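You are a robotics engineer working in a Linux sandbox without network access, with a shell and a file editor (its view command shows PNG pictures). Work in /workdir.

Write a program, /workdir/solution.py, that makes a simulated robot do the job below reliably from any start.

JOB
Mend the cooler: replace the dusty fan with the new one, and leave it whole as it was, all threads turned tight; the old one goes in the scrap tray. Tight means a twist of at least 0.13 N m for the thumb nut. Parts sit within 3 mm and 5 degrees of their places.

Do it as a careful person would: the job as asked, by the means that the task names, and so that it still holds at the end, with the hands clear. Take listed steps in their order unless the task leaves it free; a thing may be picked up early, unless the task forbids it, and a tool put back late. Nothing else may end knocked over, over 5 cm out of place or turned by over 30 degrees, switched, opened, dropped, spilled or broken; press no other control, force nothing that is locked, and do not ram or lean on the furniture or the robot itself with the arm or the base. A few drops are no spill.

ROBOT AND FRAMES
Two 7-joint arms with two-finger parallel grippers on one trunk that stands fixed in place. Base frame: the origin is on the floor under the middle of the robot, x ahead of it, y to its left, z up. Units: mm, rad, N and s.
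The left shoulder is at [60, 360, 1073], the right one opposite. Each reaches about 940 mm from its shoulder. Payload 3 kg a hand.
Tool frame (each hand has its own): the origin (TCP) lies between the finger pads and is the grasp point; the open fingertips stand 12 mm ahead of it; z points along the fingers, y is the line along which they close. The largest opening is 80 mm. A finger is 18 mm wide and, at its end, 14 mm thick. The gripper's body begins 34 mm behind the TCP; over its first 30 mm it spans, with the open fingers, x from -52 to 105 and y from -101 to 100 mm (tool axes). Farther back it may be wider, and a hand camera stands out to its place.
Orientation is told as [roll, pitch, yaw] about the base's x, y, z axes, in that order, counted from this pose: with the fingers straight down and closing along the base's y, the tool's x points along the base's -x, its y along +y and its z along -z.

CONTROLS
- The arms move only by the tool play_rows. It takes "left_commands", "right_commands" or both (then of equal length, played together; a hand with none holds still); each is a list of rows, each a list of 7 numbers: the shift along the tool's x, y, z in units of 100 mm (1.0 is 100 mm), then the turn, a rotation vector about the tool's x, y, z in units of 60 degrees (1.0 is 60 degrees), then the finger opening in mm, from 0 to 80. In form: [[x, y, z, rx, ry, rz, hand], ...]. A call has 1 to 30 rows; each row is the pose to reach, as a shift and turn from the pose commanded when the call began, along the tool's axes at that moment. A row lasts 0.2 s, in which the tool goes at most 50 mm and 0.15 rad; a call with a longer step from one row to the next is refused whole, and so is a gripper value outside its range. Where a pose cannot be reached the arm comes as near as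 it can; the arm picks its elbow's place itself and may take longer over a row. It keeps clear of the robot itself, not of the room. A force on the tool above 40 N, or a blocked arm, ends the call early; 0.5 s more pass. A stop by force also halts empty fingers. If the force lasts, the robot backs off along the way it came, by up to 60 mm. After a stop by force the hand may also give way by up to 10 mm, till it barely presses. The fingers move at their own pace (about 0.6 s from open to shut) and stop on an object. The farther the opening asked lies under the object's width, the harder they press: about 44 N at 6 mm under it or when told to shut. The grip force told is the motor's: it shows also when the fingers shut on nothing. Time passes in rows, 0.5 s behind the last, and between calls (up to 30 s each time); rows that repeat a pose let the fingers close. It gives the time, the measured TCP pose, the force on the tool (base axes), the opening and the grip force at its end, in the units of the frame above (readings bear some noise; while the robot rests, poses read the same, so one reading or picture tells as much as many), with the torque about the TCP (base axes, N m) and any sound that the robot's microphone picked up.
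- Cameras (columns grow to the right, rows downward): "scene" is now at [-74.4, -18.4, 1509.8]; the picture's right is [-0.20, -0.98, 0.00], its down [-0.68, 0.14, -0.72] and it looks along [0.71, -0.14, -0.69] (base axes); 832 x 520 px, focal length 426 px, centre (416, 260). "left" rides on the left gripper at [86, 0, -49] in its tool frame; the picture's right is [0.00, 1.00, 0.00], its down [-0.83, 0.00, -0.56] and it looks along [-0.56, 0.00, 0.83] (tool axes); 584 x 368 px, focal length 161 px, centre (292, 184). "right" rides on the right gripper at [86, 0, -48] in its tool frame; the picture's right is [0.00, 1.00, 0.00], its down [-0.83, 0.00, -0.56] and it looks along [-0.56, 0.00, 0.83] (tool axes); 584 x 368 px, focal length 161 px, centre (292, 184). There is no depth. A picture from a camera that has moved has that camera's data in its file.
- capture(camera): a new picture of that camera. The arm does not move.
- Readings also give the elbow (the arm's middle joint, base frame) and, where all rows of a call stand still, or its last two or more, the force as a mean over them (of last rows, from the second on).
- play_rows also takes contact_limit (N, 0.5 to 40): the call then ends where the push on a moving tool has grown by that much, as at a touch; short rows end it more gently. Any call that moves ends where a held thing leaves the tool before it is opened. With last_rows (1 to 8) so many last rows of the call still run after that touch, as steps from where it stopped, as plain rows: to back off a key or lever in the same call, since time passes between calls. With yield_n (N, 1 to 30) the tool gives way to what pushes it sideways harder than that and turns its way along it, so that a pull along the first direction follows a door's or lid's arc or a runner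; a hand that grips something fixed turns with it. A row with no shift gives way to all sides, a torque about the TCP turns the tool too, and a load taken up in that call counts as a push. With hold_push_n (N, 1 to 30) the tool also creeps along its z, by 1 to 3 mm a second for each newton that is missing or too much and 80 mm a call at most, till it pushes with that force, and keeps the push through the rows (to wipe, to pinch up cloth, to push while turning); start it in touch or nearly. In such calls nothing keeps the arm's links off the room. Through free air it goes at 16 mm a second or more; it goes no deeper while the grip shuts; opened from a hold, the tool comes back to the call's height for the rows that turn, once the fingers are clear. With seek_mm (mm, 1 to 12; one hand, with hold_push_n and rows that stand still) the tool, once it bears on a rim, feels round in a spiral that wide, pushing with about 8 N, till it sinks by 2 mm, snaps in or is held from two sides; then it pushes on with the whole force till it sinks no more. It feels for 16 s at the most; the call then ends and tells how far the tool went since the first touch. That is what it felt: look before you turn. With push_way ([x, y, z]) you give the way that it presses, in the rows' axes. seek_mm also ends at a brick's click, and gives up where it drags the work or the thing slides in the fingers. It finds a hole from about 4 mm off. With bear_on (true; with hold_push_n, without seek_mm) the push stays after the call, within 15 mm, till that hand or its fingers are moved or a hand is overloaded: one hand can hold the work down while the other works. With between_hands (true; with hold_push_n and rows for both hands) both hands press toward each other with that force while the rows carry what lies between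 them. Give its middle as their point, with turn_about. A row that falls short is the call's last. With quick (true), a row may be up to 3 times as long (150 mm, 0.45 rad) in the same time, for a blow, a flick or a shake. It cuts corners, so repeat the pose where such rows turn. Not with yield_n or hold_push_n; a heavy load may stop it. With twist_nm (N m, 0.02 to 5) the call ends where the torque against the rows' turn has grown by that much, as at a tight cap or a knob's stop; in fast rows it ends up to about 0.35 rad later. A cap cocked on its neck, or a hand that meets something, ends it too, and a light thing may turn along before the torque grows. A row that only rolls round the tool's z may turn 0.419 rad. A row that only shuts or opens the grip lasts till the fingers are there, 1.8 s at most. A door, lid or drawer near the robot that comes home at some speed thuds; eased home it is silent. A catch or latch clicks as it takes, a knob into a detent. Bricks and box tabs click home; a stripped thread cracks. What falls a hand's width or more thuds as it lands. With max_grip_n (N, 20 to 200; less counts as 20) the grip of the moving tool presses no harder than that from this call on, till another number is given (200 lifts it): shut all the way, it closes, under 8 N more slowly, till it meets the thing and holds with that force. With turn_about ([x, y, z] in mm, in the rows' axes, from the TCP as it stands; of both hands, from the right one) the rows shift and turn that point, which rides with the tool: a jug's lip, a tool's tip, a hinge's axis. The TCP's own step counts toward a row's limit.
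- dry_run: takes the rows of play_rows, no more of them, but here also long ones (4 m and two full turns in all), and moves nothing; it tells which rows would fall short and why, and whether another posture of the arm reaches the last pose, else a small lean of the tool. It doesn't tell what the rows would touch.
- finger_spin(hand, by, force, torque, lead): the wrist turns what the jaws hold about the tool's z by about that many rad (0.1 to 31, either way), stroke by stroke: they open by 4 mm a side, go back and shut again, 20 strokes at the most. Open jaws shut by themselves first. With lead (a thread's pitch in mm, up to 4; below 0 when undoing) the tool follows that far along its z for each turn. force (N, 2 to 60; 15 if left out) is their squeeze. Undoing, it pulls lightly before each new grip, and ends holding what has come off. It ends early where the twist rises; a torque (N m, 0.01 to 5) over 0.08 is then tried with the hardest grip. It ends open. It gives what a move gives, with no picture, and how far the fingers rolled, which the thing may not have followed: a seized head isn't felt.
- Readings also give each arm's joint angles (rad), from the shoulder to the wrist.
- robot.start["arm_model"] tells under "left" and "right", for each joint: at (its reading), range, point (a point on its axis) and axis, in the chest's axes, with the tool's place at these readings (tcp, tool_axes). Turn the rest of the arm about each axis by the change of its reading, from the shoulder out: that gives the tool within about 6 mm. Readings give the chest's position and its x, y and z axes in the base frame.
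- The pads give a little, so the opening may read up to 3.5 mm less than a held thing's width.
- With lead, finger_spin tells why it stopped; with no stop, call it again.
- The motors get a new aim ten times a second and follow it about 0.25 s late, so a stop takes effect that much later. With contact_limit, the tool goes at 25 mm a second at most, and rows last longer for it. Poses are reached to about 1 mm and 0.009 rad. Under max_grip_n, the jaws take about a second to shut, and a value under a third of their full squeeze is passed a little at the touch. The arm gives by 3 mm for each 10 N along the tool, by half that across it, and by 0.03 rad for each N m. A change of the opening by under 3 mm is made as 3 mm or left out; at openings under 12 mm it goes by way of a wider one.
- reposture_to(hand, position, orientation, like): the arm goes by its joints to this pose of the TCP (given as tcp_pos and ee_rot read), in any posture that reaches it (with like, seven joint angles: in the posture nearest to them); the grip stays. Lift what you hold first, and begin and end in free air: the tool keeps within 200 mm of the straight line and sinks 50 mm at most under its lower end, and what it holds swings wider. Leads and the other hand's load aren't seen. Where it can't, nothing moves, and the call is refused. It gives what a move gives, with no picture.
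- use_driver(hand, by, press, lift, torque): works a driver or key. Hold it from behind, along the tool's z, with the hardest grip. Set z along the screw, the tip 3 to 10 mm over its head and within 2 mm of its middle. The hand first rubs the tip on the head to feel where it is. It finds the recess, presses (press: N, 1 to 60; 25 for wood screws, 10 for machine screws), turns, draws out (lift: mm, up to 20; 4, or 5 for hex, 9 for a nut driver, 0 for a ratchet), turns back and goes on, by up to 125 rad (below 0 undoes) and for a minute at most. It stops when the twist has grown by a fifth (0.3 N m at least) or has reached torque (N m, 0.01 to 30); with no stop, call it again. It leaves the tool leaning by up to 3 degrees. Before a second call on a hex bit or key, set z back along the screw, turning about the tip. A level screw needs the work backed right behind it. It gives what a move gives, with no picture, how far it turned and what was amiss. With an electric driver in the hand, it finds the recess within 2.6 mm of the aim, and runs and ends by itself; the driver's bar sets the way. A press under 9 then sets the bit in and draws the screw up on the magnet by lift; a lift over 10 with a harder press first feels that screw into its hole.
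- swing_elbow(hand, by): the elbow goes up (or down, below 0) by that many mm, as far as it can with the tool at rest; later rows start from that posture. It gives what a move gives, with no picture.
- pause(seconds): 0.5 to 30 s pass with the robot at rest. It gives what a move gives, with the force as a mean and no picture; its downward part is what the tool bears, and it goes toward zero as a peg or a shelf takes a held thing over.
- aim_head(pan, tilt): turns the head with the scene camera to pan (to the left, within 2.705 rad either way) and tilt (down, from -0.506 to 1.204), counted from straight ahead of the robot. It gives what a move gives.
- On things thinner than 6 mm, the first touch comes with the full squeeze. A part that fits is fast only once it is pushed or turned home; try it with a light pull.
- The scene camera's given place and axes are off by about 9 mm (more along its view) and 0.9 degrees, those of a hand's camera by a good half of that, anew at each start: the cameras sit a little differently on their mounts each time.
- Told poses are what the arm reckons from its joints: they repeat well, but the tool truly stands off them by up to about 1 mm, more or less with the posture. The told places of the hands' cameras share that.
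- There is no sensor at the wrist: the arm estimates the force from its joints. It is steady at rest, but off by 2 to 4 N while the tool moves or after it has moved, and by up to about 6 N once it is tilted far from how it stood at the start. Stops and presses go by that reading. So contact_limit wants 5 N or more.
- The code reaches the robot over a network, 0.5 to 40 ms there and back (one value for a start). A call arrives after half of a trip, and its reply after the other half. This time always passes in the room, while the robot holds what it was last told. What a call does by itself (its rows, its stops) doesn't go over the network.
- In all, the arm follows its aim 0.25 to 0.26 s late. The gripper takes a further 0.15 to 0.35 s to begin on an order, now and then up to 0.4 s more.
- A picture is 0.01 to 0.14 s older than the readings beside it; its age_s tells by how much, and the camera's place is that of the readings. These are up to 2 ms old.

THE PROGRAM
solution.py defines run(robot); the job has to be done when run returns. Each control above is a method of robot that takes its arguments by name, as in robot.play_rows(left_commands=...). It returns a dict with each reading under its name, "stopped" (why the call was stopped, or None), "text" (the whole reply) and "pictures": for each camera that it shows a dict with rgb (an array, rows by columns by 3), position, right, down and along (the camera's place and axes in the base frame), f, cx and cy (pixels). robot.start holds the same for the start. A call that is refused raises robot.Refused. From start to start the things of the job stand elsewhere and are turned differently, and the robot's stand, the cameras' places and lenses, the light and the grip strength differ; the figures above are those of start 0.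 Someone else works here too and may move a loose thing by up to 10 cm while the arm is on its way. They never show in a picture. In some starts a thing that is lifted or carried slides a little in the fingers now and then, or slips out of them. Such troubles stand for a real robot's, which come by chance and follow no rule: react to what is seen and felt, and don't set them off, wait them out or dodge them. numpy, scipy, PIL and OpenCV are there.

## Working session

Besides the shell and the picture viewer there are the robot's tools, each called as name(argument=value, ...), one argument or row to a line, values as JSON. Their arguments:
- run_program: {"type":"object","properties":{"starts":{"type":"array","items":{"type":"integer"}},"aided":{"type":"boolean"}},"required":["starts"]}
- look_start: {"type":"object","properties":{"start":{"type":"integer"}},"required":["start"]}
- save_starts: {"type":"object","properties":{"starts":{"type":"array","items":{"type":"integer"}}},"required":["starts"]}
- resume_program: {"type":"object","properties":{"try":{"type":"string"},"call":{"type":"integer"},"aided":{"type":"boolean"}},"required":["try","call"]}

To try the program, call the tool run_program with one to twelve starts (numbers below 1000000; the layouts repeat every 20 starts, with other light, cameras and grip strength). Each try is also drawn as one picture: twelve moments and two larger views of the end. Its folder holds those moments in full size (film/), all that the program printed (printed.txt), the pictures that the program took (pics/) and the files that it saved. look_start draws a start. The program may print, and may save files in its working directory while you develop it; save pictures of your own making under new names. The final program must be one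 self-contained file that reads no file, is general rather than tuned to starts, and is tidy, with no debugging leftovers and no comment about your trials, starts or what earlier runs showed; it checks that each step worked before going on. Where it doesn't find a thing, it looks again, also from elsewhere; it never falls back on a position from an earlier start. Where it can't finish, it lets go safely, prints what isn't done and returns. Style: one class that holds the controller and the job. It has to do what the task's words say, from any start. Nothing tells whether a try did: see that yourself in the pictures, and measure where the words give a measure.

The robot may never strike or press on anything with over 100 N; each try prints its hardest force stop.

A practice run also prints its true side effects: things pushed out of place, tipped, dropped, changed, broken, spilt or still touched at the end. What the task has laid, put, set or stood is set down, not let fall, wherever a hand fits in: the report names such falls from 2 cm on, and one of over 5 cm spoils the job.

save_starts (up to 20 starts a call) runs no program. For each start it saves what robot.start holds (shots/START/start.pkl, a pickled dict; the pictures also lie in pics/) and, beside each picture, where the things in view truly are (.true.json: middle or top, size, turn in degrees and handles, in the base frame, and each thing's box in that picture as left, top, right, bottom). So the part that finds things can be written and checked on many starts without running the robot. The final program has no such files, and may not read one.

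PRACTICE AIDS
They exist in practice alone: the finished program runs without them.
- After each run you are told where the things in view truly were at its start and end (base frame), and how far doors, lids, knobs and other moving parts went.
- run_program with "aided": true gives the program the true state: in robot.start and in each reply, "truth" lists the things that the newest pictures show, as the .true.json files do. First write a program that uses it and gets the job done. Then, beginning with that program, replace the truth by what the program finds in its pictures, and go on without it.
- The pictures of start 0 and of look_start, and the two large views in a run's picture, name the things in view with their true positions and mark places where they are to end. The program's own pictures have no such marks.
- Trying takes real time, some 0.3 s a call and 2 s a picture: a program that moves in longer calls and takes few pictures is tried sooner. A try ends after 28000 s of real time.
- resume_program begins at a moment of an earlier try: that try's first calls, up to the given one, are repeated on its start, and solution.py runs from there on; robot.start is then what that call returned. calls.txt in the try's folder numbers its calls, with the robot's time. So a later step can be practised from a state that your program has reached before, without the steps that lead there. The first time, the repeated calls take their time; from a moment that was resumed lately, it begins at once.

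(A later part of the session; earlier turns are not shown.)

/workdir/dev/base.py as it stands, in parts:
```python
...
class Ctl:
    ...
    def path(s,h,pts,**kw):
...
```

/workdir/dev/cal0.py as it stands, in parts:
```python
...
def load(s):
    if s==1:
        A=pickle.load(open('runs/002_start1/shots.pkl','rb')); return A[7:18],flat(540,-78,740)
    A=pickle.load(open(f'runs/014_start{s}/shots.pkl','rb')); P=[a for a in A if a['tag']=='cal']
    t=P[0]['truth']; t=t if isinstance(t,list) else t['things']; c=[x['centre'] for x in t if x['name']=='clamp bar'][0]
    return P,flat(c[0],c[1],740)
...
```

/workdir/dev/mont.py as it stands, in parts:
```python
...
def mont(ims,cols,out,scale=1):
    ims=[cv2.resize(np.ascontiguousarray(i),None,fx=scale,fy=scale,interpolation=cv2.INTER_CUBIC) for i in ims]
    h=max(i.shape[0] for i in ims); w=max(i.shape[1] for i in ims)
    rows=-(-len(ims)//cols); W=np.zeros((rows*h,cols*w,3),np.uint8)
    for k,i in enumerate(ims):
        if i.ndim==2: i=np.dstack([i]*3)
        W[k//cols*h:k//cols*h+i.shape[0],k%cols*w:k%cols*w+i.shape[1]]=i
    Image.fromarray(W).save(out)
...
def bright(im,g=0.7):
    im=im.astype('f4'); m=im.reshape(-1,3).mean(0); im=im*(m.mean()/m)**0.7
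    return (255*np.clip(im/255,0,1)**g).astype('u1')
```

```bash
cd /workdir; cat solution.py | tail -150; ls shots | head -30; cat shots/0/pics/*scene*.true.json | head -c 4000
```

```text
import numpy as np, pickle, time
from scipy.spatial.transform import Rotation as Rot
R0=np.diag([-1.,1,-1])
def rpy(r,p,y): return Rot.from_euler('xyz',[r,p,y]).as_matrix()@R0
def Y(y): return rpy(0,0,y)
class Ctl:
    def __init__(s,robot):
        s.r=robot; s.last=robot.start; s.cmd={}; s.grip={}
        for h in('left','right'):
            s.cmd[h]=s.pose(h); s.grip[h]=s.last[h+'_width']
        s.shots=[]
    def pose(s,h): return np.array(s.last[h+'_tcp_pos'],float), rpy(*s.last[h+'_ee_rot'])
    def path(s,h,pts,**kw):
        p0,Q=s.cmd[h]; rows=[]
        for p,R,g in pts:
            rows.append([round(float(x),3) for x in (*(Q.T@(np.array(p,float)-p0)/100),*(Rot.from_matrix(Q.T@R).as_rotvec()/(np.pi/3)),g)])
        s.last=s.r.play_rows(**{h+'_commands':rows},**kw); s.grip[h]=g; r=np.array(rows[-1])
        s.cmd[h]=(p0+Q@r[:3]*100,Q@Rot.from_rotvec(r[3:6]*np.pi/3).as_matrix())
        if s.last['stopped'] and 'contact_limit' not in kw and 'twist_nm' not in kw: print('!!!',s.last['stopped'])
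        if s.last['stopped'] or 'hold_push_n' in kw: s.cmd[h]=s.pose(h)
        return s.last
    def move(s,h,p,R=None,g=None,step=45,hold=0,ang=0.14,**kw):
        p0,Q=s.cmd[h]; R=Q if R is None else R; g=s.grip[h] if g is None else g
        d=np.array(p,float)-p0; w=Rot.from_matrix(Q.T@R).as_rotvec()
        n=int(max(1,np.ceil(np.linalg.norm(d)/step),np.ceil(np.linalg.norm(w)/ang)))
        pts=[(p0+d*k/n,Q@Rot.from_rotvec(w*k/n).as_matrix(),g) for k in range(1,n+1)]
        return s.path(h,pts+[pts[-1]]*hold,**kw)
    def fine(s,h,p,R=None,g=None,tol=0.3,**kw):
        R=s.cmd[h][1] if R is None else R
        s.move(h,p,R,g,**kw)
        for k in range(3):
            e=np.array(p)-s.pose(h)[0]
            if np.linalg.norm(e)<tol: break
            s.cmd[h]=s.pose(h); s.move(h,p,R)
        print('  fine',k,np.round(np.array(p)-s.pose(h)[0],2))
    def snap(s,c,tag=''):
        o=s.r.capture(camera=c); p=dict(o['pictures'][c]); p['tag']=tag; p['cam']=c
        p['tcp']=s.pose(c) if c!='scene' else None
        p['truth']=o.get('truth'); p['width']=s.last['right_width']
        s.shots.append(p); pickle.dump(s.shots,open('shots.pkl','wb')); return p
    def show(s,t='',h='right'):
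        o=s.last
        print(t,o[h+'_tcp_pos'],o[h+'_ee_rot'],'F',o[h+'_wrist_force'],'M',o[h+'_moment'],'w',o[h+'_width'],o[h+'_finger_force'],'t',o['time_s'])
        known=('stops so','time_s','left_','right_','chest','head','right joints','left joints')
        for l in o['text'].split('\n'):
            if not l.startswith(known): print('    TEXT',l[:300])
    def tr(s,p,names=('nut','bar','pipe','fan')):
        print('    TRUTH',[(t['name'][:9],t['centre'],t['yaw'],t['tilt']) for t in (p['truth'] if isinstance(p['truth'],list) else p['truth']['things']) if any(n in t['name'] for n in names)])
    def spin(s,h='right',**kw):
        s.last=s.r.finger_spin(hand=h,**kw); print('spin',kw); s.show(h=h); s.cmd[h]=s.pose(h); s.grip[h]=s.last[h+'_width']
    def strokes(s,xy,z,a,b,n,dz,shut=15,opn=24,m=3):
        pts=[]
        for k in range(n):
            pts+=[([*xy,z],Y(a),shut)]+[([*xy,z+dz*q/m],Y(a+(b-a)*q/m),shut) for q in range(1,m+1)]
            z+=dz
            pts+=[([*xy,z],Y(b),opn)]+[([*xy,z],Y(b+(a-b)*q/m),opn) for q in range(1,m+1)]
        s.path('right',pts); return z
H='right'; Q=np.pi/2
def things(p): 
    t=p['truth']; return t if isinstance(t,list) else t['things']
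def go(c,h,p,R,g=None,step=45):
    p0,Qq=c.cmd[h]; w=Rot.from_matrix(Qq.T@R).as_rotvec()
    n=int(np.ceil(np.linalg.norm(w)/3.0+1e-6))
    c.move(h,p,R,g,step=step)
def run(robot):
    c=Ctl(robot); T={}
    def snap(cam,tag):
        p=c.snap(cam,tag)
        for t in things(p): T[t['name']]=t
        return p
    snap('scene','start'); snap(H,'start')
    c.move('left',[400,350,1080]); c.move(H,[450,-250,1000],Y(0)); snap('scene','over'); snap(H,'over')
    c.move(H,[480,-50,1000],Y(0)); snap(H,'over')
    o=np.array([*(np.array(T['clamp bar']['centre'][:2])-[540,-78]),0.]); print('off',o)
    for p,pi,y,g in[((540,-120,900),0,0,80),((535,-120,830),0,0,80),((520,-110,830),0,Q,60),((510,-70,830),.45,Q,40),((470,-120,830),0,2*Q,20),((470,-120,830),.45,2*Q,0)]:
        c.move(H,o+p,rpy(0,pi,y),g); snap(H,'cal'); print((o+p-c.pose(H)[0]).round(1),c.last['right_joint angles'])
    c.move(H,o+(470,-120,860),Y(Q),70)
    f=T['new fan']; print('fan',f['centre'],f['yaw'])
    def gp(f):
        y=np.radians(f['yaw']+90); u=np.array([np.cos(y),np.sin(y),0]); G=np.array(f['centre'])+u*7.5; G[2]=755
        y=(y+1.0)%np.pi-1.0
        return G,y
    G,y=gp(f)
    if np.hypot(G[0]-60,G[1]+360)>785: print('far'); return
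    def inhand(tag):
        p=snap(H,tag); P,R=c.pose(H); f=T['new fan']
        print(' ',tag,c.last['time_s'],'rel',(R.T@(np.array(f['centre'])-P)).round(1),'yaw',round(f['yaw']-np.degrees(c.last['right_ee_rot'][2])),'tilt',f['tilt'],'w',c.last['right_width'],c.last['right_finger_force'],c.last['stopped'])
        return c.last['right_width']>50
    for rep in range(3):
        for k in range(3):
            c.move(H,G+[0,0,100],Y(y),70); snap(H,'fan100'); a=T['new fan']['centre']
            c.move(H,G+[0,0,35]); snap(H,'fan35'); b=T['new fan']['centre']
            G2,y=gp(T['new fan']); print('hover',a,b)
            if np.linalg.norm(G2-G)<2: break
            G=G2
        c.move(H,G,step=5,contact_limit=8); snap(H,'fan0'); print('down',T['new fan']['centre'],c.last['stopped'])
        if c.last['stopped']: c.move(H,G+[0,0,50]); G,y=gp(T['new fan']); continue
        c.move(H,G,g=0); inhand('grip')
        ok=True
        for tag,d in[('up5',(0,0,5)),('up20',(0,0,20)),('up55',(0,0,55)),('m1',(-40,-30,55)),('m2',(-80,-60,55)),('m3',(-40,-100,55)),('back',(0,0,55)),('low',(0,0,8))]:
            c.move(H,G+d,step=20)
            if not inhand(tag): ok=False; break
        if ok: c.move(H,G-[0,0,2],step=2,contact_limit=6); inhand('set')
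        c.move(H,c.cmd[H][0],g=70); c.move(H,c.cmd[H][0]+[0,0,50]); snap(H,'after'); print('after',T['new fan']); G,y=gp(T['new fan'])
0
1
10
11
12
13
14
15
16
17
18
19
2
3
4
5
6
7
8
9
{"time_s": 0.0, "things": [{"name": "new fan", "centre": [717.0, 61.0, 746.0], "size": [54.0, 58.0, 12.0], "yaw": 139.0, "tilt": 0, "foot_top_z": [740.0, 752.0], "box": [306, 265, 336, 287]}, {"name": "copper heat pipe", "centre": [798.0, -131.0, 762.0], "size": [136.0, 46.0, 16.0], "yaw": -90.0, "tilt": 0, "foot_top_z": [754.0, 770.0], "box": [366, 233, 417, 250]}, {"name": "clamp bar", "centre": [790.0, -78.0, 777.0], "size": [75.0, 12.0, 13.0], "yaw": -90.0, "tilt": 0, "foot_top_z": [770.0, 783.0], "box": [357, 238, 386, 245]}, {"name": "thumb nut", "centre": [790.0, -48.0, 781.0], "size": [18.0, 18.0, 13.0], "yaw": -90.0, "tilt": 0, "foot_top_z": [774.0, 787.0], "box": [356, 237, 363, 244]}, {"name": "thumb nut", "centre": [790.0, -108.0, 781.0], "size": [18.0, 18.0, 13.0], "yaw": -90.0, "tilt": 0, "foot_top_z": [774.0, 787.0], "box": [379, 234, 386, 241]}, {"name": "dusty fan", "centre": [754.0, -172.0, 760.0], "size": [54.0, 58.0, 12.0], "yaw": -90.0, "tilt": 0, "foot_top_z": [754.0, 766.0], "box": [397, 242, 420, 260]}, {"name": "scrap tray", "top": [797.0, -345.0, 744.0], "size": [112.0, 102.0], "yaw": -90.0}, {"name": "rubber foot", "centre": [657.0, 265.0, 746.0], "size": [24.0, 14.0, 12.0], "yaw": -95.0, "tilt": 0, "foot_top_z": [740.0, 752.0], "box": [227, 298, 240, 306]}, {"name": "rubber foot", "centre": [717.0, 265.0, 746.0], "size": [24.0, 14.0, 12.0], "yaw": -81.0, "tilt": 0, "foot_top_z": [740.0, 752.0], "box": [230, 280, 242, 288]}, {"name": "plug block", "centre": [787.0, 265.0, 750.0], "size": [16.0, 40.0, 20.0], "yaw": -82.0, "tilt": 0, "foot_top_z": [740.0, 760.0], "box":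 [234, 255, 244, 272]}, {"name": "scrap tray", "centre": [797.0, -345.0, 751.0], "size": [120.0, 110.0, 22.0], "yaw": -90.0, "tilt": 0, "foot_top_z": [740.0, 762.0], "box": [442, 219, 493, 253]}, {"name": "battery cover", "centre": [737.0, 345.0, 750.0], "size": [220.0, 58.0, 21.0], "yaw": 2.0, "tilt": 0, "foot_top_z": [740.0, 761.0], "box": [182, 248, 221, 320]}, {"name": "battery cell", "centre": [645.0, 450.0, 753.0], "size": [65.0, 18.0, 18.0], "yaw": -180.0, "tilt": 0, "foot_top_z": [744.0, 762.0], "box": [138, 301, 155, 328]}]}
```

```bash
cd /workdir; cat > /tmp/lay.py <<'E'
import json,glob,sys
sys.path.insert(0,'dev')
from mont import *
for s in range(20):
    t=json.load(open(glob.glob(f'shots/{s}/pics/*scene*.true.json')[0]))['things']
    d={x['name']:x for x in t}
    b=d['clamp bar']['centre']; f=d['new fan']
    print(s,b[:2],'fan',f['centre'][:2],'rel',[f['centre'][0]-b[0],f['centre'][1]-b[1]],'yaw',f['yaw']+90,'tray',[d['scrap tray']['centre'][i]-b[i] for i in(0,1)], 'r',int(np.hypot(f['centre'][0]-60,f['centre'][1]+360)),int(np.hypot(f['centre'][0]-60,f['centre'][1]-360)))
ims=[np.array(Image.open(glob.glob(f'shots/{s}/pics/*scene.png')[0]).convert('RGB'))[60:420,120:720] for s in (0,2,7,8,13,14,15,19,5)]
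mont(ims,3,'v/lay.png')
E
python /tmp/lay.py; ls shots/0/pics runs/014_start0 runs/014_start0/pics | head -40
```

```text
0 [790.0, -78.0] fan [717.0, 61.0] rel [-73.0, 139.0] yaw 229.0 tray [7.0, -267.0] r 780 721
1 [540.0, -78.0] fan [463.0, 60.0] rel [-77.0, 138.0] yaw -60.0 tray [7.0, -267.0] r 582 502
2 [590.0, -78.0] fan [432.0, -89.0] rel [-158.0, -11.0] yaw 186.0 tray [7.0, -267.0] r 460 583
3 [690.0, -78.0] fan [538.0, 3.0] rel [-152.0, 81.0] yaw 58.0 tray [7.0, -267.0] r 600 596
4 [540.0, -78.0] fan [542.0, 84.0] rel [2.0, 162.0] yaw 246.0 tray [7.0, -267.0] r 655 555
5 [590.0, -128.0] fan [553.0, 84.0] rel [-37.0, 212.0] yaw -72.0 tray [7.0, -267.0] r 663 565
6 [590.0, -78.0] fan [495.0, 115.0] rel [-95.0, 193.0] yaw 14.0 tray [7.0, -267.0] r 644 499
7 [540.0, -78.0] fan [583.0, 162.0] rel [43.0, 240.0] yaw 55.0 tray [7.0, -267.0] r 738 559
8 [690.0, -78.0] fan [702.0, 131.0] rel [12.0, 209.0] yaw 174.0 tray [7.0, -267.0] r 808 681
9 [590.0, -78.0] fan [566.0, 160.0] rel [-24.0, 238.0] yaw 200.0 tray [7.0, -267.0] r 725 544
10 [690.0, -178.0] fan [637.0, -15.0] rel [-53.0, 163.0] yaw 190.0 tray [7.0, -267.0] r 672 688
11 [590.0, -78.0] fan [505.0, 151.0] rel [-85.0, 229.0] yaw 59.0 tray [7.0, -267.0] r 677 491
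12 [540.0, -78.0] fan [650.0, 72.0] rel [110.0, 150.0] yaw 199.0 tray [7.0, -267.0] r 731 656
13 [490.0, -78.0] fan [580.0, -202.0] rel [90.0, -124.0] yaw -53.0 tray [7.0, -267.0] r 543 765
14 [490.0, -78.0] fan [334.0, -219.0] rel [-156.0, -141.0] yaw 105.0 tray [7.0, -267.0] r 308 640
15 [540.0, -128.0] fan [623.0, -146.0] rel [83.0, -18.0] yaw 192.0 tray [7.0, -267.0] r 602 756
16 [640.0, -128.0] fan [601.0, 78.0] rel [-39.0, 206.0] yaw 42.0 tray [7.0, -267.0] r 696 610
17 [640.0, -78.0] fan [609.0, 125.0] rel [-31.0, 203.0] yaw 63.0 tray [7.0, -267.0] r 732 597
18 [540.0, -128.0] fan [525.0, 8.0] rel [-15.0, 136.0] yaw -48.0 tray [7.0, -267.0] r 593 583
19 [540.0, -128.0] fan [698.0, 60.0] rel [158.0, 188.0] yaw 114.0 tray [7.0, -267.0] r 763 705
runs/014_start0:
calls.txt
film
film.png
pics
printed.txt
shots.pkl
solution.py

runs/014_start0/pics:
000_left.json
000_left.png
000_right.json
000_right.png
000_scene.json
000_scene.png
001_scene.json
001_scene.png
002_right.json
002_right.png
005_scene.json
005_scene.png
006_right.json
006_right.png
008_right.json
008_right.png
010_right.json
010_right.png
013_right.json
013_right.png
015_right.json
015_right.png
017_right.json
017_right.png
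020_right.json
020_right.png
022_right.json
022_right.png
026_right.json
026_right.png
```

View /workdir/v/lay.png

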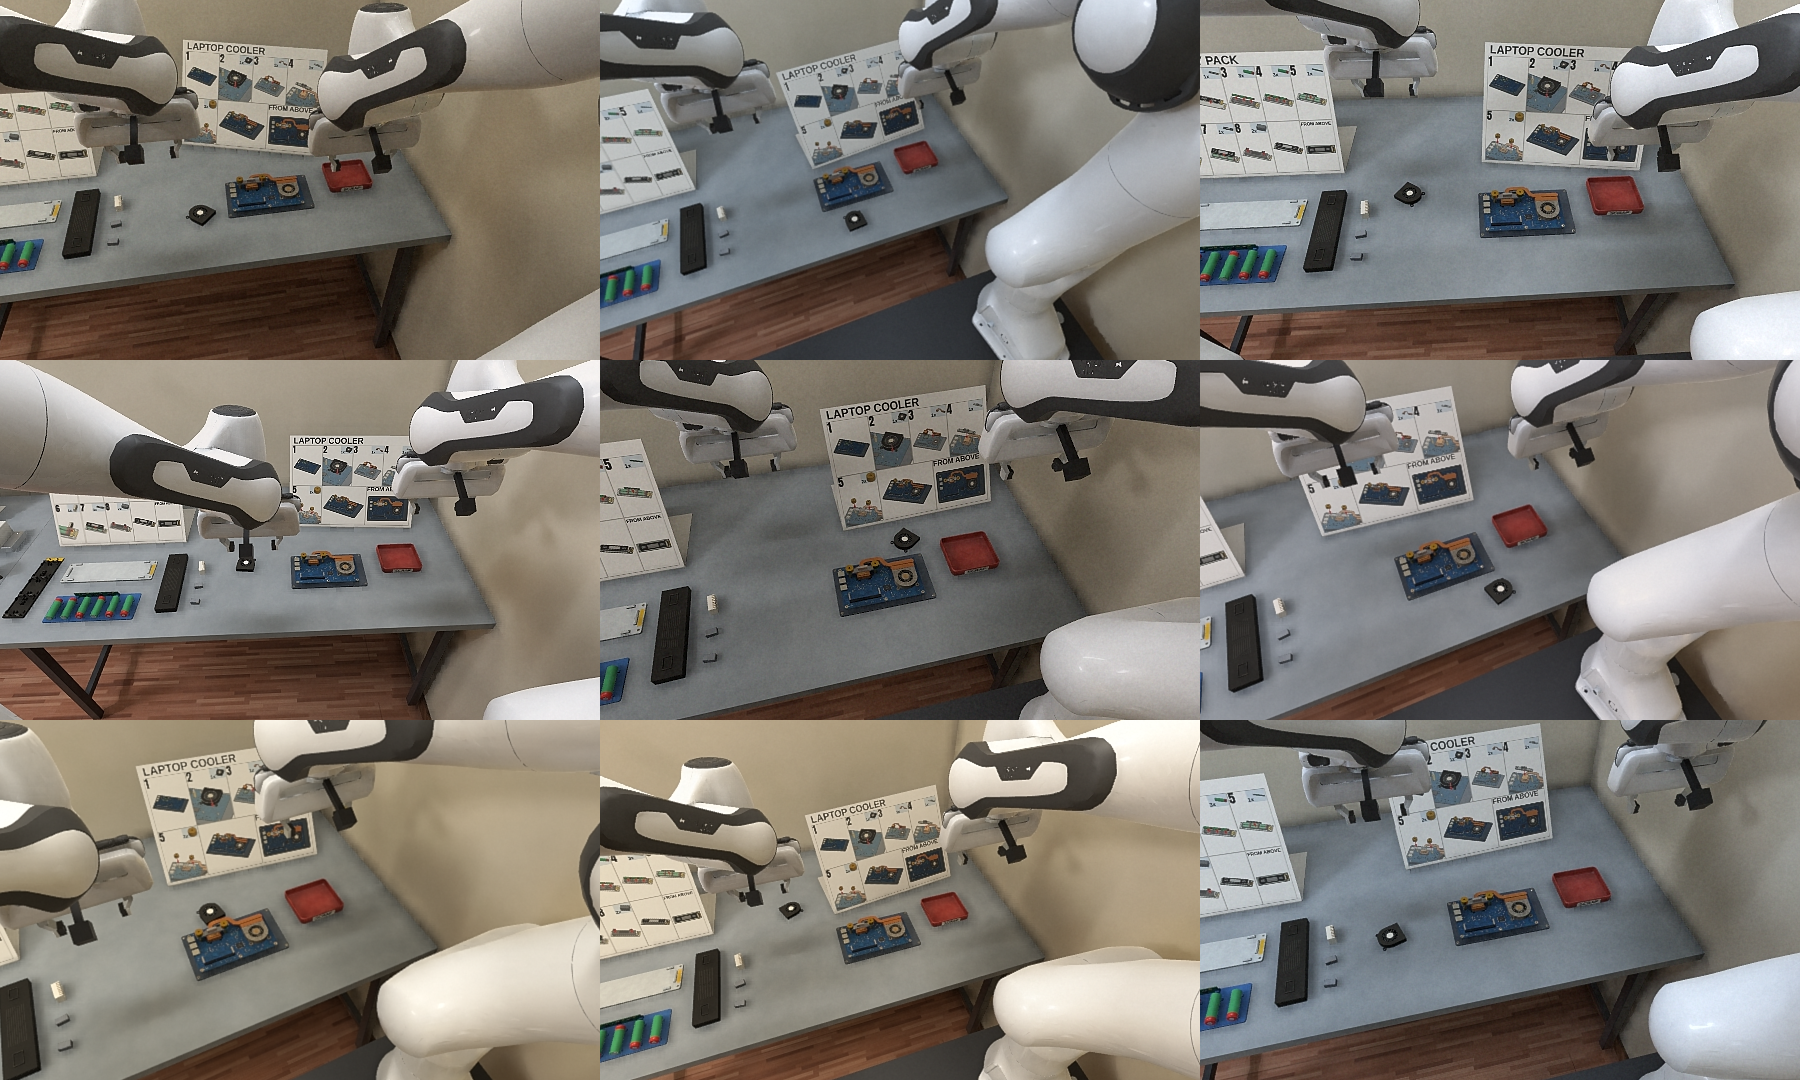

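```bash
cd /workdir; cat > /tmp/ov.py <<'E'
import sys,pickle
sys.path.insert(0,'dev')
from mont import *
ims=[]
for s in (0,2,13,14):
    A=pickle.load(open(f'runs/014_start{s}/shots.pkl','rb'))
    print([ (a['tag'],a['cam']) for a in A[:12]])
    ims+=[a['rgb'] for a in A if a['cam']=='right' and a['tag'] in('over',)]+[[a['rgb'] for a in A if a['tag']=='cal'][0]]
mont(ims,3,'v/ov.png')
E
python /tmp/ov.py; ls runs/014_start2/ runs/014_start7 runs/014_start4
```

```text
[('start', 'scene'), ('start', 'right'), ('over', 'scene'), ('over', 'right'), ('over', 'right'), ('cal', 'right'), ('cal', 'right'), ('cal', 'right'), ('cal', 'right'), ('cal', 'right'), ('cal', 'right'), ('fan100', 'right')]
[('start', 'scene'), ('start', 'right'), ('over', 'scene'), ('over', 'right'), ('over', 'right'), ('cal', 'right'), ('cal', 'right'), ('cal', 'right'), ('cal', 'right'), ('cal', 'right'), ('cal', 'right'), ('fan100', 'right')]
[('start', 'scene'), ('start', 'right'), ('over', 'scene'), ('over', 'right'), ('over', 'right'), ('cal', 'right'), ('cal', 'right'), ('cal', 'right'), ('cal', 'right'), ('cal', 'right'), ('cal', 'right'), ('fan100', 'right')]
[('start', 'scene'), ('start', 'right'), ('over', 'scene'), ('over', 'right'), ('over', 'right'), ('cal', 'right'), ('cal', 'right'), ('cal', 'right'), ('cal', 'right'), ('cal', 'right'), ('cal', 'right'), ('fan100', 'right')]
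runs/014_start2/:
calls.txt
film
film.png
pics
printed.txt
shots.pkl
solution.py

runs/014_start4:
calls.txt
film
film.png
pics
printed.txt
shots.pkl
solution.py

runs/014_start7:
calls.txt
film
film.png
pics
printed.txt
shots.pkl
solution.py
```

View /workdir/v/ov.png

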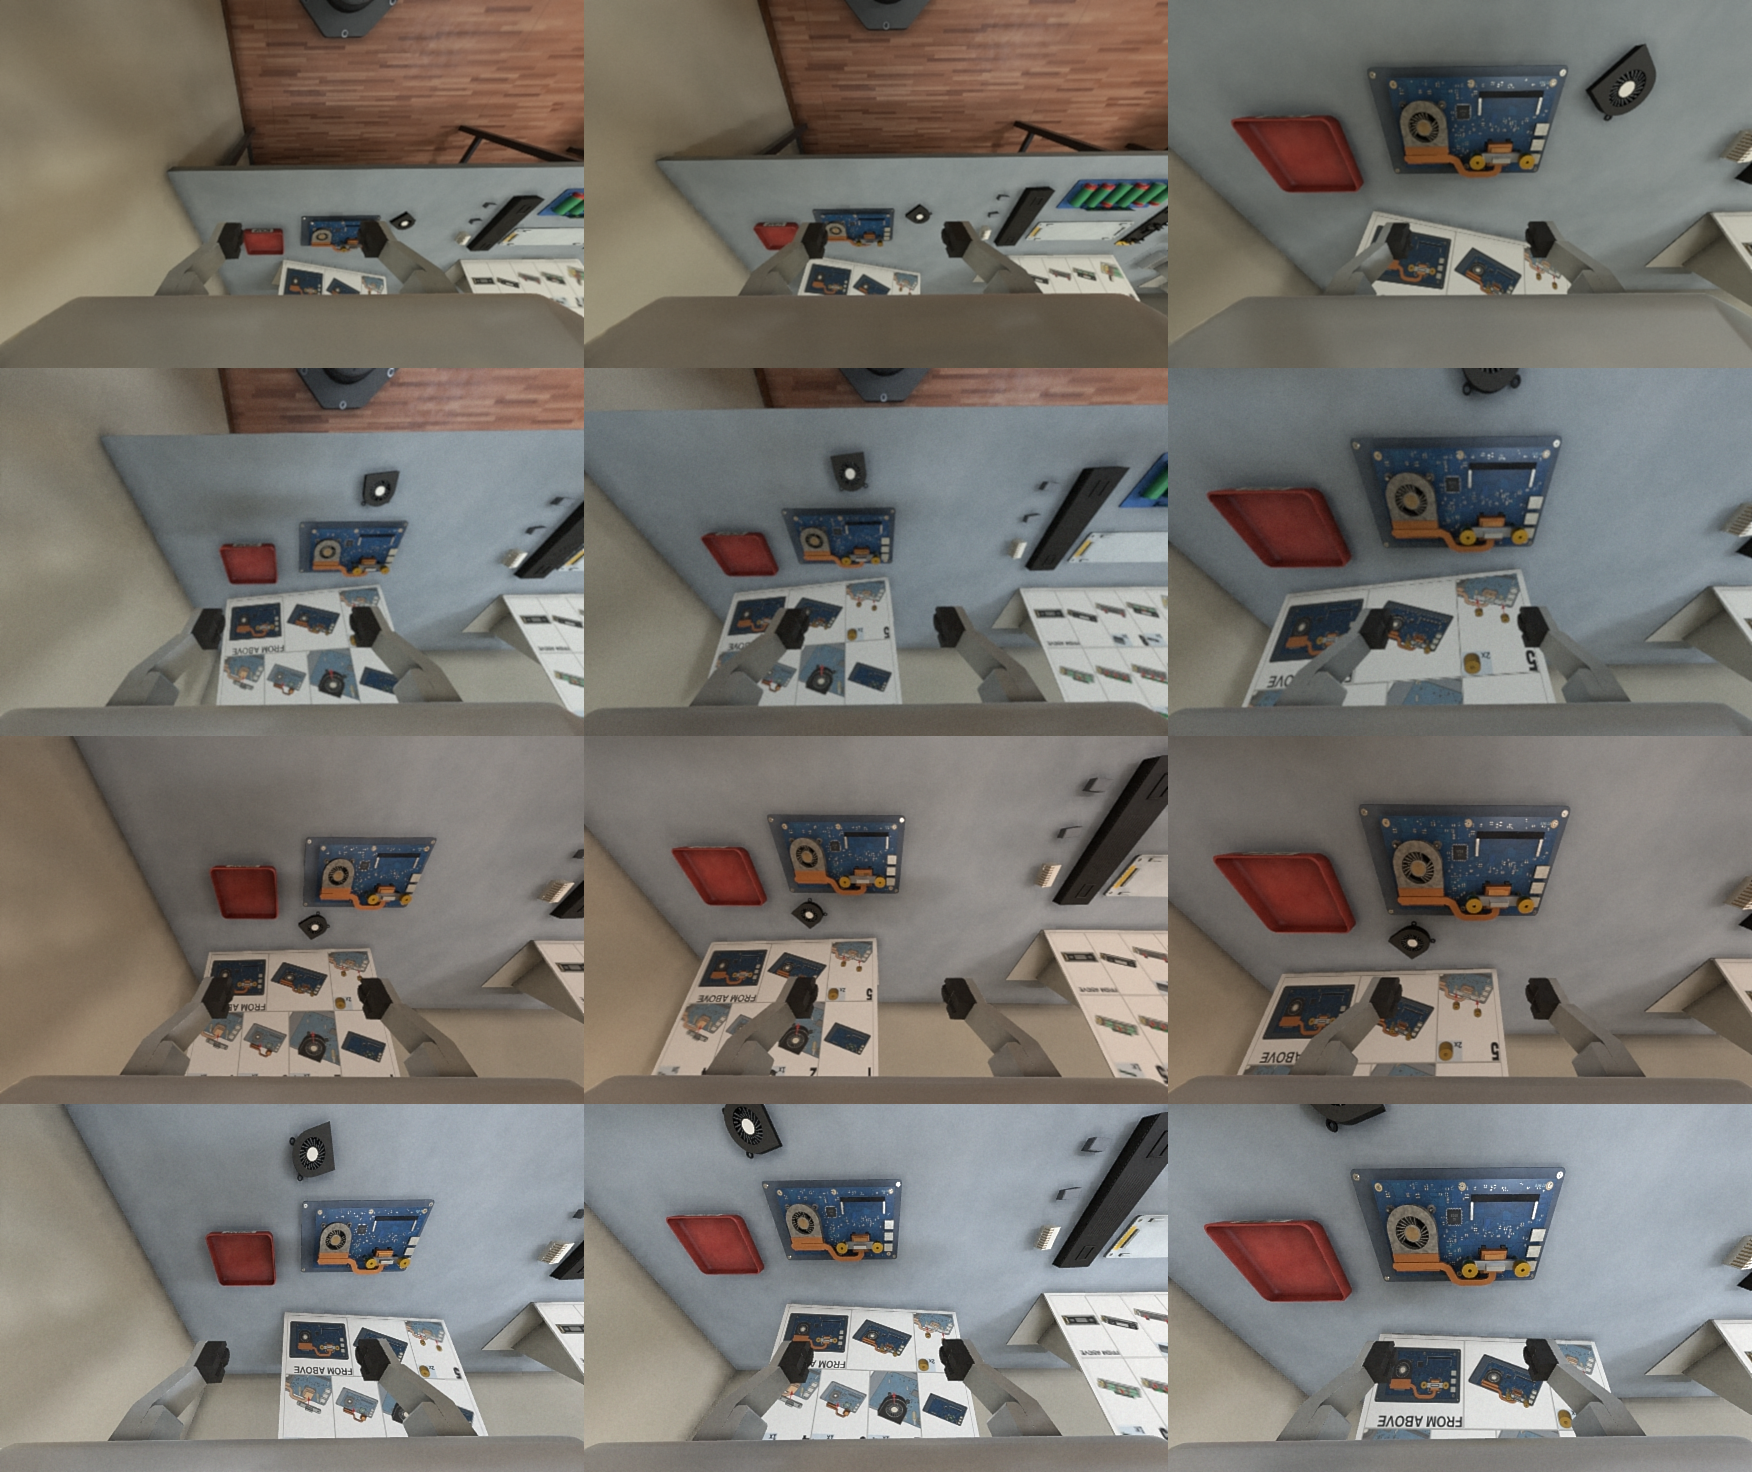

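```bash
cd /workdir; cat > /tmp/lf.py <<'E'
import json,glob,sys,numpy as np
names=set()
for s in range(20):
    T={}
    for f in glob.glob(f'shots/{s}/pics/*.true.json'):
        for x in json.load(open(f))['things']: T.setdefault(x['name'],[]).append(x); names.add(x['name'])
    b=T['clamp bar'][0]['centre']
    L={(tuple(np.array(x['centre'])-[b[0],b[1],740]),x['yaw'],tuple(x['size'])) for k in T if 'leaf' in k or 'sheet' in k or 'card' in k or 'instr' in k for x in T[k]}
    print(s,[(np.array(l[0]).astype(int).tolist(),l[1],l[2]) for l in L])
print(names)
E
python /tmp/lf.py; grep -il leaflet runs/*/printed.txt | head; python - <<'E'
import pickle
A=pickle.load(open('/workdir/runs/014_start13/shots.pkl','rb'))
for a in A[:6]:
    t=a['truth']; t=t if isinstance(t,list) else t['things']; print([x['name'] for x in t])
E
cat runs/014_start13/printed.txt | head -40
```

```text
0 []
1 [([226, -94, 133], -88.0, (420.0, 193.0, 265.0))]
2 [([204, -135, 133], -83.0, (420.0, 193.0, 265.0))]
3 []
4 [([279, -47, 133], -84.0, (420.0, 193.0, 265.0))]
5 [([295, -45, 133], -85.0, (420.0, 193.0, 265.0))]
6 [([242, -33, 133], -84.0, (420.0, 193.0, 265.0))]
7 [([218, -164, 133], -98.0, (420.0, 193.0, 265.0))]
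8 []
9 [([202, -50, 133], -86.0, (420.0, 193.0, 265.0))]
10 []
11 [([229, -6, 133], -99.0, (420.0, 193.0, 265.0))]
12 [([287, -166, 133], -97.0, (420.0, 193.0, 265.0))]
13 [([265, -181, 133], -87.0, (420.0, 193.0, 265.0))]
14 [([266, 10, 133], -94.0, (420.0, 193.0, 265.0))]
15 []
16 [([235, -99, 133], -89.0, (420.0, 193.0, 265.0))]
17 []
18 []
19 [([219, -134, 133], -83.0, (420.0, 193.0, 265.0))]
{'thumb nut', 'scrap tray', 'leaflet', 'dusty fan', 'plug block', 'rubber foot', 'battery cover', 'battery cell', 'clamp bar', 'new fan', 'copper heat pipe'}
['new fan', 'copper heat pipe', 'clamp bar', 'thumb nut', 'thumb nut', 'dusty fan', 'scrap tray', 'plug block', 'scrap tray', 'rubber foot', 'battery cover', 'rubber foot', 'leaflet']
['new fan', 'copper heat pipe', 'clamp bar', 'thumb nut', 'thumb nut', 'dusty fan', 'scrap tray', 'plug block', 'scrap tray', 'rubber foot', 'battery cover', 'rubber foot', 'leaflet']
['new fan', 'copper heat pipe', 'clamp bar', 'thumb nut', 'thumb nut', 'dusty fan', 'scrap tray', 'scrap tray', 'battery cover', 'rubber foot', 'leaflet', 'battery cell', 'rubber foot', 'plug block', 'protection board', 'cell holder']
['new fan', 'copper heat pipe', 'clamp bar', 'thumb nut', 'thumb nut', 'dusty fan', 'scrap tray', 'scrap tray', 'battery cover', 'rubber foot', 'leaflet', 'battery cell', 'rubber foot', 'plug block', 'protection board', 'cell holder']
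['new fan', 'copper heat pipe', 'clamp bar', 'thumb nut', 'thumb nut', 'dusty fan', 'scrap tray', 'battery cover', 'rubber foot', 'battery cell', 'rubber foot', 'plug block', 'leaflet', 'protection board', 'scrap tray', 'cell holder']
['new fan', 'copper heat pipe', 'clamp bar', 'thumb nut', 'thumb nut', 'dusty fan', 'scrap tray', 'scrap tray', 'leaflet', 'battery cover', 'rubber foot', 'battery cell', 'rubber foot', 'plug block', 'protection board', 'cell holder']
off [-50.   0.   0.]
[ 0.8  0.2 -0.4] [0.154, 0.124, 0.349, 2.423, -0.072, 0.604, 0.557]
[ 0.9  0.  -0.3] [0.194, 0.297, 0.293, 2.433, -0.201, 0.435, 0.658]
[0.8 0.3 0. ] [-0.072, 0.323, 0.565, 2.449, -0.407, 0.452, -0.738]
[ 0.7  0.5 -0.4] [0.274, 0.447, 0.454, 2.164, -0.641, 0.998, -0.386]
[ 0.6 -0.4 -0.4] [-0.351, 0.284, 0.843, 2.592, -0.548, 0.414, -2.164]
[ 0.1  0.2 -0.3] [0.072, 0.209, 0.417, 2.587, -1.737, 0.284, -0.993]
fan [580.0, -202.0, 746.0] -143.0
hover [580.0, -202.0, 746.0] [580.0, -202.0, 746.0]
down [580.0, -202.0, 746.0] None
  grip 28.2 rel [ 8.1 -0.1  9. ] yaw -90 tilt 0 w 53.0 46.7 None
  up5 28.9 rel [ 8.2 -0.2  9.1] yaw -90 tilt 0 w 53.0 46.8 None
  up20 29.7 rel [7.9 0.1 8.5] yaw -90 tilt 0 w 53.0 46.5 None
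  up55 30.7 rel [ 8.4 -0.5  8.9] yaw -90 tilt 0 w 53.0 46.7 None
  m1 31.9 rel [8.1 0.2 9.1] yaw -90 tilt 0 w 53.0 46.6 None
  m2 33.0 rel [ 7.8 -0.1  9.7] yaw -90 tilt 0 w 53.0 46.8 None
  m3 34.2 rel [7.8 0.4 9.2] yaw -90 tilt 0 w 53.0 47.1 None
  back 36.0 rel [ 7.8 -0.2  9.1] yaw -90 tilt 0 w 53.0 46.1 None
  low 37.2 rel [7.5 0.2 9. ] yaw -90 tilt 0 w 53.0 46.5 None
  set 39.3 rel [8.1 0.9 8.9] yaw -90 tilt 0 w 53.0 46.5 stopped in row 6 (right hand): the force on the tool changed by as much as was asked; the commanded pose now lies on the row's line, as far along as the tool got
after {'name': 'new fan', 'centre': [580.0, -201.0, 746.0], 'size': [54.0, 58.0, 12.0], 'yaw': -143.0, 'tilt': 0, 'foot_top_z': [740.0, 752.0]}
hover [580.0, -201.0, 746.0] [580.0, -201.0, 746.0]
down [580.0, -201.0, 746.0] None
  grip 47.0 rel [7.6 0.4 8.7] yaw -90 tilt 0 w 53.0 46.9 None
  up5 47.8 rel [7.6 0.5 9. ] yaw -90 tilt 0 w 53.0 46.9 None
  up20 48.6 rel [ 8.1 -0.1  8.4] yaw -90 tilt 0 w 53.0 46.9 None
  up55 49.6 rel [ 7.4 -0.2  8.9] yaw -90 tilt 0 w 53.0 46.7 None
  m1 50.7 rel [ 7.8 -0.1  8.2] yaw -90 tilt 0 w 53.0 47.0 None
  m2 51.9 rel [ 7.9 -0.5  8.7] yaw -90 tilt 0 w 53.0 46.9 None
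  m3 53.1 rel [ 8.2 -0.3  8.7] yaw -90 tilt 0 w 53.0 46.0 None
  back 54.9 rel [ 7.5 -0.1  8.6] yaw -90 tilt 0 w 53.0 47.2 None
  low 56.1 rel [ 7.4 -0.2  9.1] yaw -90 tilt 0 w 53.0 47.0 None
  set 57.7 rel [ 7.8 -0.1  8.4] yaw -90 tilt 0 w 53.0 47.3 None
after {'name': 'new fan', 'centre': [580.0, -201.0, 746.0], 'size': [54.0, 58.0, 12.0], 'yaw': -143.0, 'tilt': 0, 'foot_top_z': [740.0, 752.0]}
hover [580.0, -201.0, 746.0] [580.0, -201.0, 746.0]
down [580.0, -201.0, 746.0] None
  grip 65.4 rel [7.9 0.4 9.2] yaw -90 tilt 0 w 53.0 47.5 None
  up5 66.2 rel [7.9 0.6 9.5] yaw -90 tilt 0 w 53.0 47.6 None
  up20 67.0 rel [7.8 0.7 8.9] yaw -90 tilt 0 w 53.0 47.2 None
  up55 68.0 rel [ 7.8 -0.7  8.9] yaw -90 tilt 0 w 53.0 46.9 None
```

```bash
cd /workdir; cat > /tmp/ls.py <<'E'
import sys,pickle
sys.path.insert(0,'dev')
from mont import *
for r in('008','009','010'):
    A=pickle.load(open(f'runs/{r}_start1/shots.pkl','rb'))
    print(r,[(i,a['tag'],a['tcp'][0].round().astype(int).tolist() if a['tcp'] else None) for i,a in enumerate(A)])
A=pickle.load(open(f'runs/008_start1/shots.pkl','rb'))
mont([bright(a['rgb'][20:300,140:440]) for a in A if a['cam']=='right'][:20],5,'v/a.png',1.25)
E
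python /tmp/ls.py; cat runs/010_start1/solution.py | tail -60
```

```text
008 [(0, '', [540, -48, 788]), (1, '', [540, -47, 790]), (2, '', [540, -48, 792]), (3, '', [540, -48, 792]), (4, 'nutgrip', [540, -48, 792]), (5, 'nutup', [540, -48, 806]), (6, 'nutdown', [400, -20, 754]), (7, 'nutpark', [399, -20, 779]), (8, '', [541, -107, 788]), (9, '', [540, -107, 790]), (10, '', [540, -107, 791]), (11, '', [540, -107, 792]), (12, 'nutgrip', [540, -108, 792]), (13, 'nutup', [540, -108, 806]), (14, 'nutdown', [400, -61, 753]), (15, 'nutpark', [400, -60, 780]), (16, 'bar', [540, -78, 820]), (17, 'bar', [560, -78, 810]), (18, 'bar', [569, -78, 829]), (19, 'bargrip', [540, -78, 787]), (20, 'barup', [540, -78, 810]), (21, 'bardown', [350, -61, 756]), (22, 'barpark', [349, -60, 780]), (23, 'pipe', [540, -79, 815]), (24, 'pipe', [559, -79, 810]), (25, 'pipe', [579, -100, 830])]
009 [(0, 'pipeat', [567, -104, 775]), (1, 'pipegrip', [567, -104, 775]), (2, 'pipeup', [567, -104, 812]), (3, 'pipeup', [567, -104, 812]), (4, 'pipedown', [400, -190, 761]), (5, 'pipedown', [400, -190, 761]), (6, 'pipepark', [400, -190, 785]), (7, 'pipepark', [430, -216, 810]), (8, 'pipepark', [385, -214, 790]), (9, 'pipepark', [385, -215, 790]), (10, 'fan', [540, -172, 814]), (11, 'fan', [510, -172, 786]), (12, 'fangrip', [511, -172, 770]), (13, 'fanup', [510, -172, 800]), (14, 'fandown', [554, -345, 760]), (15, 'tray', [553, -344, 820]), (16, 'bare', [560, -171, 815]), (17, 'bare', [580, -100, 829]), (18, 'bare', [530, -173, 789]), (19, 'bare', [533, -163, 792]), (20, 'bare', [520, -120, 809]), (21, 'bare', [500, -170, 790]), (22, 'new', [480, 32, 790]), (23, 'new', [466, 55, 775])]
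010 [(0, 'newgrip', [468, 54, 756]), (1, 'newup', [510, -171, 811]), (2, 'new', [511, -172, 778]), (3, 'new', [510, -170, 778]), (4, 'new', [510, -172, 778]), (5, 'new', [511, -174, 778]), (6, 'new', [511, -172, 778]), (7, 'new', [512, -172, 769]), (8, 'new', [512, -172, 769]), (9, 'pipegrip', [400, -190, 761]), (10, 'pipeup', [567, -104, 811]), (11, 'pipe', [566, -104, 778]), (12, 'pipe', [567, -103, 778]), (13, 'pipe', [568, -104, 778]), (14, 'pipe', [565, -104, 778]), (15, 'pipe', [566, -106, 780]), (16, 'pipe', [567, -104, 777]), (17, 'pipe', [567, -104, 779]), (18, 'pipe', [567, -104, 779]), (19, 'pipe', [567, -105, 779]), (20, 'bargrip', [350, -60, 757]), (21, 'barup', [540, -77, 812]), (22, 'bar', [542, -79, 800]), (23, 'bar', [540, -80, 800]), (24, 'bar', [540, -78, 788]), (25, 'bar', [540, -78, 788]), (26, 'nutgrip', [399, -20, 754]), (27, 'nutup', [541, -47, 811]), (28, 'nut', [542, -47, 797]), (29, 'nut', [540, -50, 796]), (30, 'nut', [540, -48, 793])]
        n=int(max(1,np.ceil(np.linalg.norm(d)/step),np.ceil(np.linalg.norm(w)/ang)))
        pts=[(p0+d*k/n,Q@Rot.from_rotvec(w*k/n).as_matrix(),g) for k in range(1,n+1)]
        return s.path(h,pts+[pts[-1]]*hold,**kw)
    def fine(s,h,p,R=None,g=None,tol=0.3,**kw):
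        R=s.cmd[h][1] if R is None else R
        s.move(h,p,R,g,**kw)
        for k in range(3):
            e=np.array(p)-s.pose(h)[0]
            if np.linalg.norm(e)<tol: break
            s.cmd[h]=s.pose(h); s.move(h,p,R)
        print('  fine',k,np.round(np.array(p)-s.pose(h)[0],2))
    def snap(s,c,tag=''):
        o=s.r.capture(camera=c); p=dict(o['pictures'][c]); p['tag']=tag; p['cam']=c
        p['tcp']=s.pose(c) if c!='scene' else None
        p['truth']=o.get('truth'); p['width']=s.last['right_width']
        s.shots.append(p); pickle.dump(s.shots,open('shots.pkl','wb')); return p
    def show(s,t='',h='right'):
        o=s.last
        print(t,o[h+'_tcp_pos'],o[h+'_ee_rot'],'F',o[h+'_wrist_force'],'M',o[h+'_moment'],'w',o[h+'_width'],o[h+'_finger_force'],'t',o['time_s'])
        known=('time_s','left_','right_','chest','head','right joints','left joints')
        for l in o['text'].split('\n'):
            if not l.startswith(known): print('    TEXT',l[:90])
    def tr(s,p,names=('nut','bar','pipe','fan')):
        print('    TRUTH',[(t['name'][:9],t['centre'],t['yaw'],t['tilt']) for t in (p['truth'] if isinstance(p['truth'],list) else p['truth']['things']) if any(n in t['name'] for n in names)])
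    def spin(s,h='right',**kw):
        s.last=s.r.finger_spin(hand=h,**kw); print('spin',kw); s.show(h=h); s.cmd[h]=s.pose(h); s.grip[h]=s.last[h+'_width']
    def strokes(s,xy,z,a,b,n,dz,shut=15,opn=24,m=3):
        pts=[]
        for k in range(n):
            pts+=[([*xy,z],Y(a),shut)]+[([*xy,z+dz*q/m],Y(a+(b-a)*q/m),shut) for q in range(1,m+1)]
            z+=dz
            pts+=[([*xy,z],Y(b),opn)]+[([*xy,z],Y(b+(a-b)*q/m),opn) for q in range(1,m+1)]
        s.path('right',pts); return z
H='right'; Q=np.pi/2
def run(robot):
    c=Ctl(robot)
    def trials(G,yaw,ztop,zend,name,offs):
        for dx,dy,da in offs:
            P=np.array([G[0]+dx,G[1]+dy])
            c.move(H,[*P,ztop],Y(yaw+da))
            c.move(H,[*P,zend-2],step=1.5,contact_limit=7); o=c.last
            print(name,(dx,dy,da),'dev',(np.array(o['right_tcp_pos'])-[*G,zend]).round(1),'F',o['right_wrist_force'],bool(o['stopped']))
            c.tr(c.snap(H,name),[name]) if (dx,dy,da)==(0,0,0) or abs(o['right_tcp_pos'][2]-zend)>2 else 0
            if (dx,dy,da)!=(0,0,0): c.move(H,[*P,ztop],step=5)
    u=np.array([.5,-.866]); hub=np.array([462.6,61.2]); G=hub+u*9
    c.fine(H,[*G,772],Y(-1.047)); c.move(H,[*G,755],step=3); c.move(H,[*G,755],g=0); c.show('grip'); c.tr(c.snap(H,'newgrip'),['new'])
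    c.move(H,[*G,810],step=10); c.move(H,[511,-172,810],Y(0),step=25); c.tr(c.snap(H,'newup'),['new'])
    trials([511,-172],0,783,769,'new',[(.8,0,0),(-.8,0,0),(0,1.5,0),(1.5,0,0),(-1.5,0,0),(0,-2.2,0),(0,0,.03),(0,0,0)])
    c.move(H,c.cmd[H][0],g=66); c.tr(c.snap(H,'new'),['new']); c.move(H,[511,-172,815])
    G=[400,-190]; c.move(H,[*G,815],Y(Q),g=20); c.fine(H,[*G,775]); c.move(H,[*G,761],step=3); c.move(H,[*G,761],g=0); c.show('grip'); c.tr(c.snap(H,'pipegrip'),['pipe'])
    c.move(H,[*G,812],step=10); c.move(H,[566.8,-104,812],step=25); c.tr(c.snap(H,'pipeup'),['pipe'])
    trials([566.8,-104],Q,790,775,'pipe',[(.8,0,0),(-.8,0,0),(0,1.5,0),(1.5,0,0),(-1.5,0,0),(0,-2.2,0),(0,0,.02),(0,0,-.02),(0,0,0)])
    c.move(H,c.cmd[H][0],g=13.5); c.tr(c.snap(H,'pipe'),['pipe']); c.move(H,[566.8,-104,815])
    G=[350,-60]; c.move(H,[*G,815],Y(Q),g=20); c.fine(H,[*G,770]); c.move(H,[*G,757.5],step=3); c.move(H,[*G,757.5],g=0); c.show('grip'); c.tr(c.snap(H,'bargrip'),['bar'])
    c.move(H,[*G,812],step=10); c.move(H,[540,-78,812],step=25); c.tr(c.snap(H,'barup'),['bar'])
    trials([540,-78],Q,804,787.5,'bar',[(.8,0,0),(0,.8,0),(0,1.5,0),(1.5,0,0),(0,-2.2,0),(0,0,.03),(0,0,0)])
    c.move(H,c.cmd[H][0],g=20); c.tr(c.snap(H,'bar'),['bar']); c.move(H,[540,-78,815])
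    G=[399.3,-20]; c.move(H,[*G,815],Y(Q),g=30); c.fine(H,[*G,770]); c.move(H,[*G,754],step=3); c.move(H,[*G,754],g=0); c.show('grip'); c.tr(c.snap(H,'nutgrip'),['nut'])
    c.move(H,[*G,812],step=10); c.move(H,[540,-48,812],step=25); c.tr(c.snap(H,'nutup'),['nut'])
    trials([540,-48],Q,802,792.3,'nut',[(.8,0,0),(0,.8,0),(0,1.5,0),(1.5,0,0),(0,-2.2,0),(0,0,0)])
```

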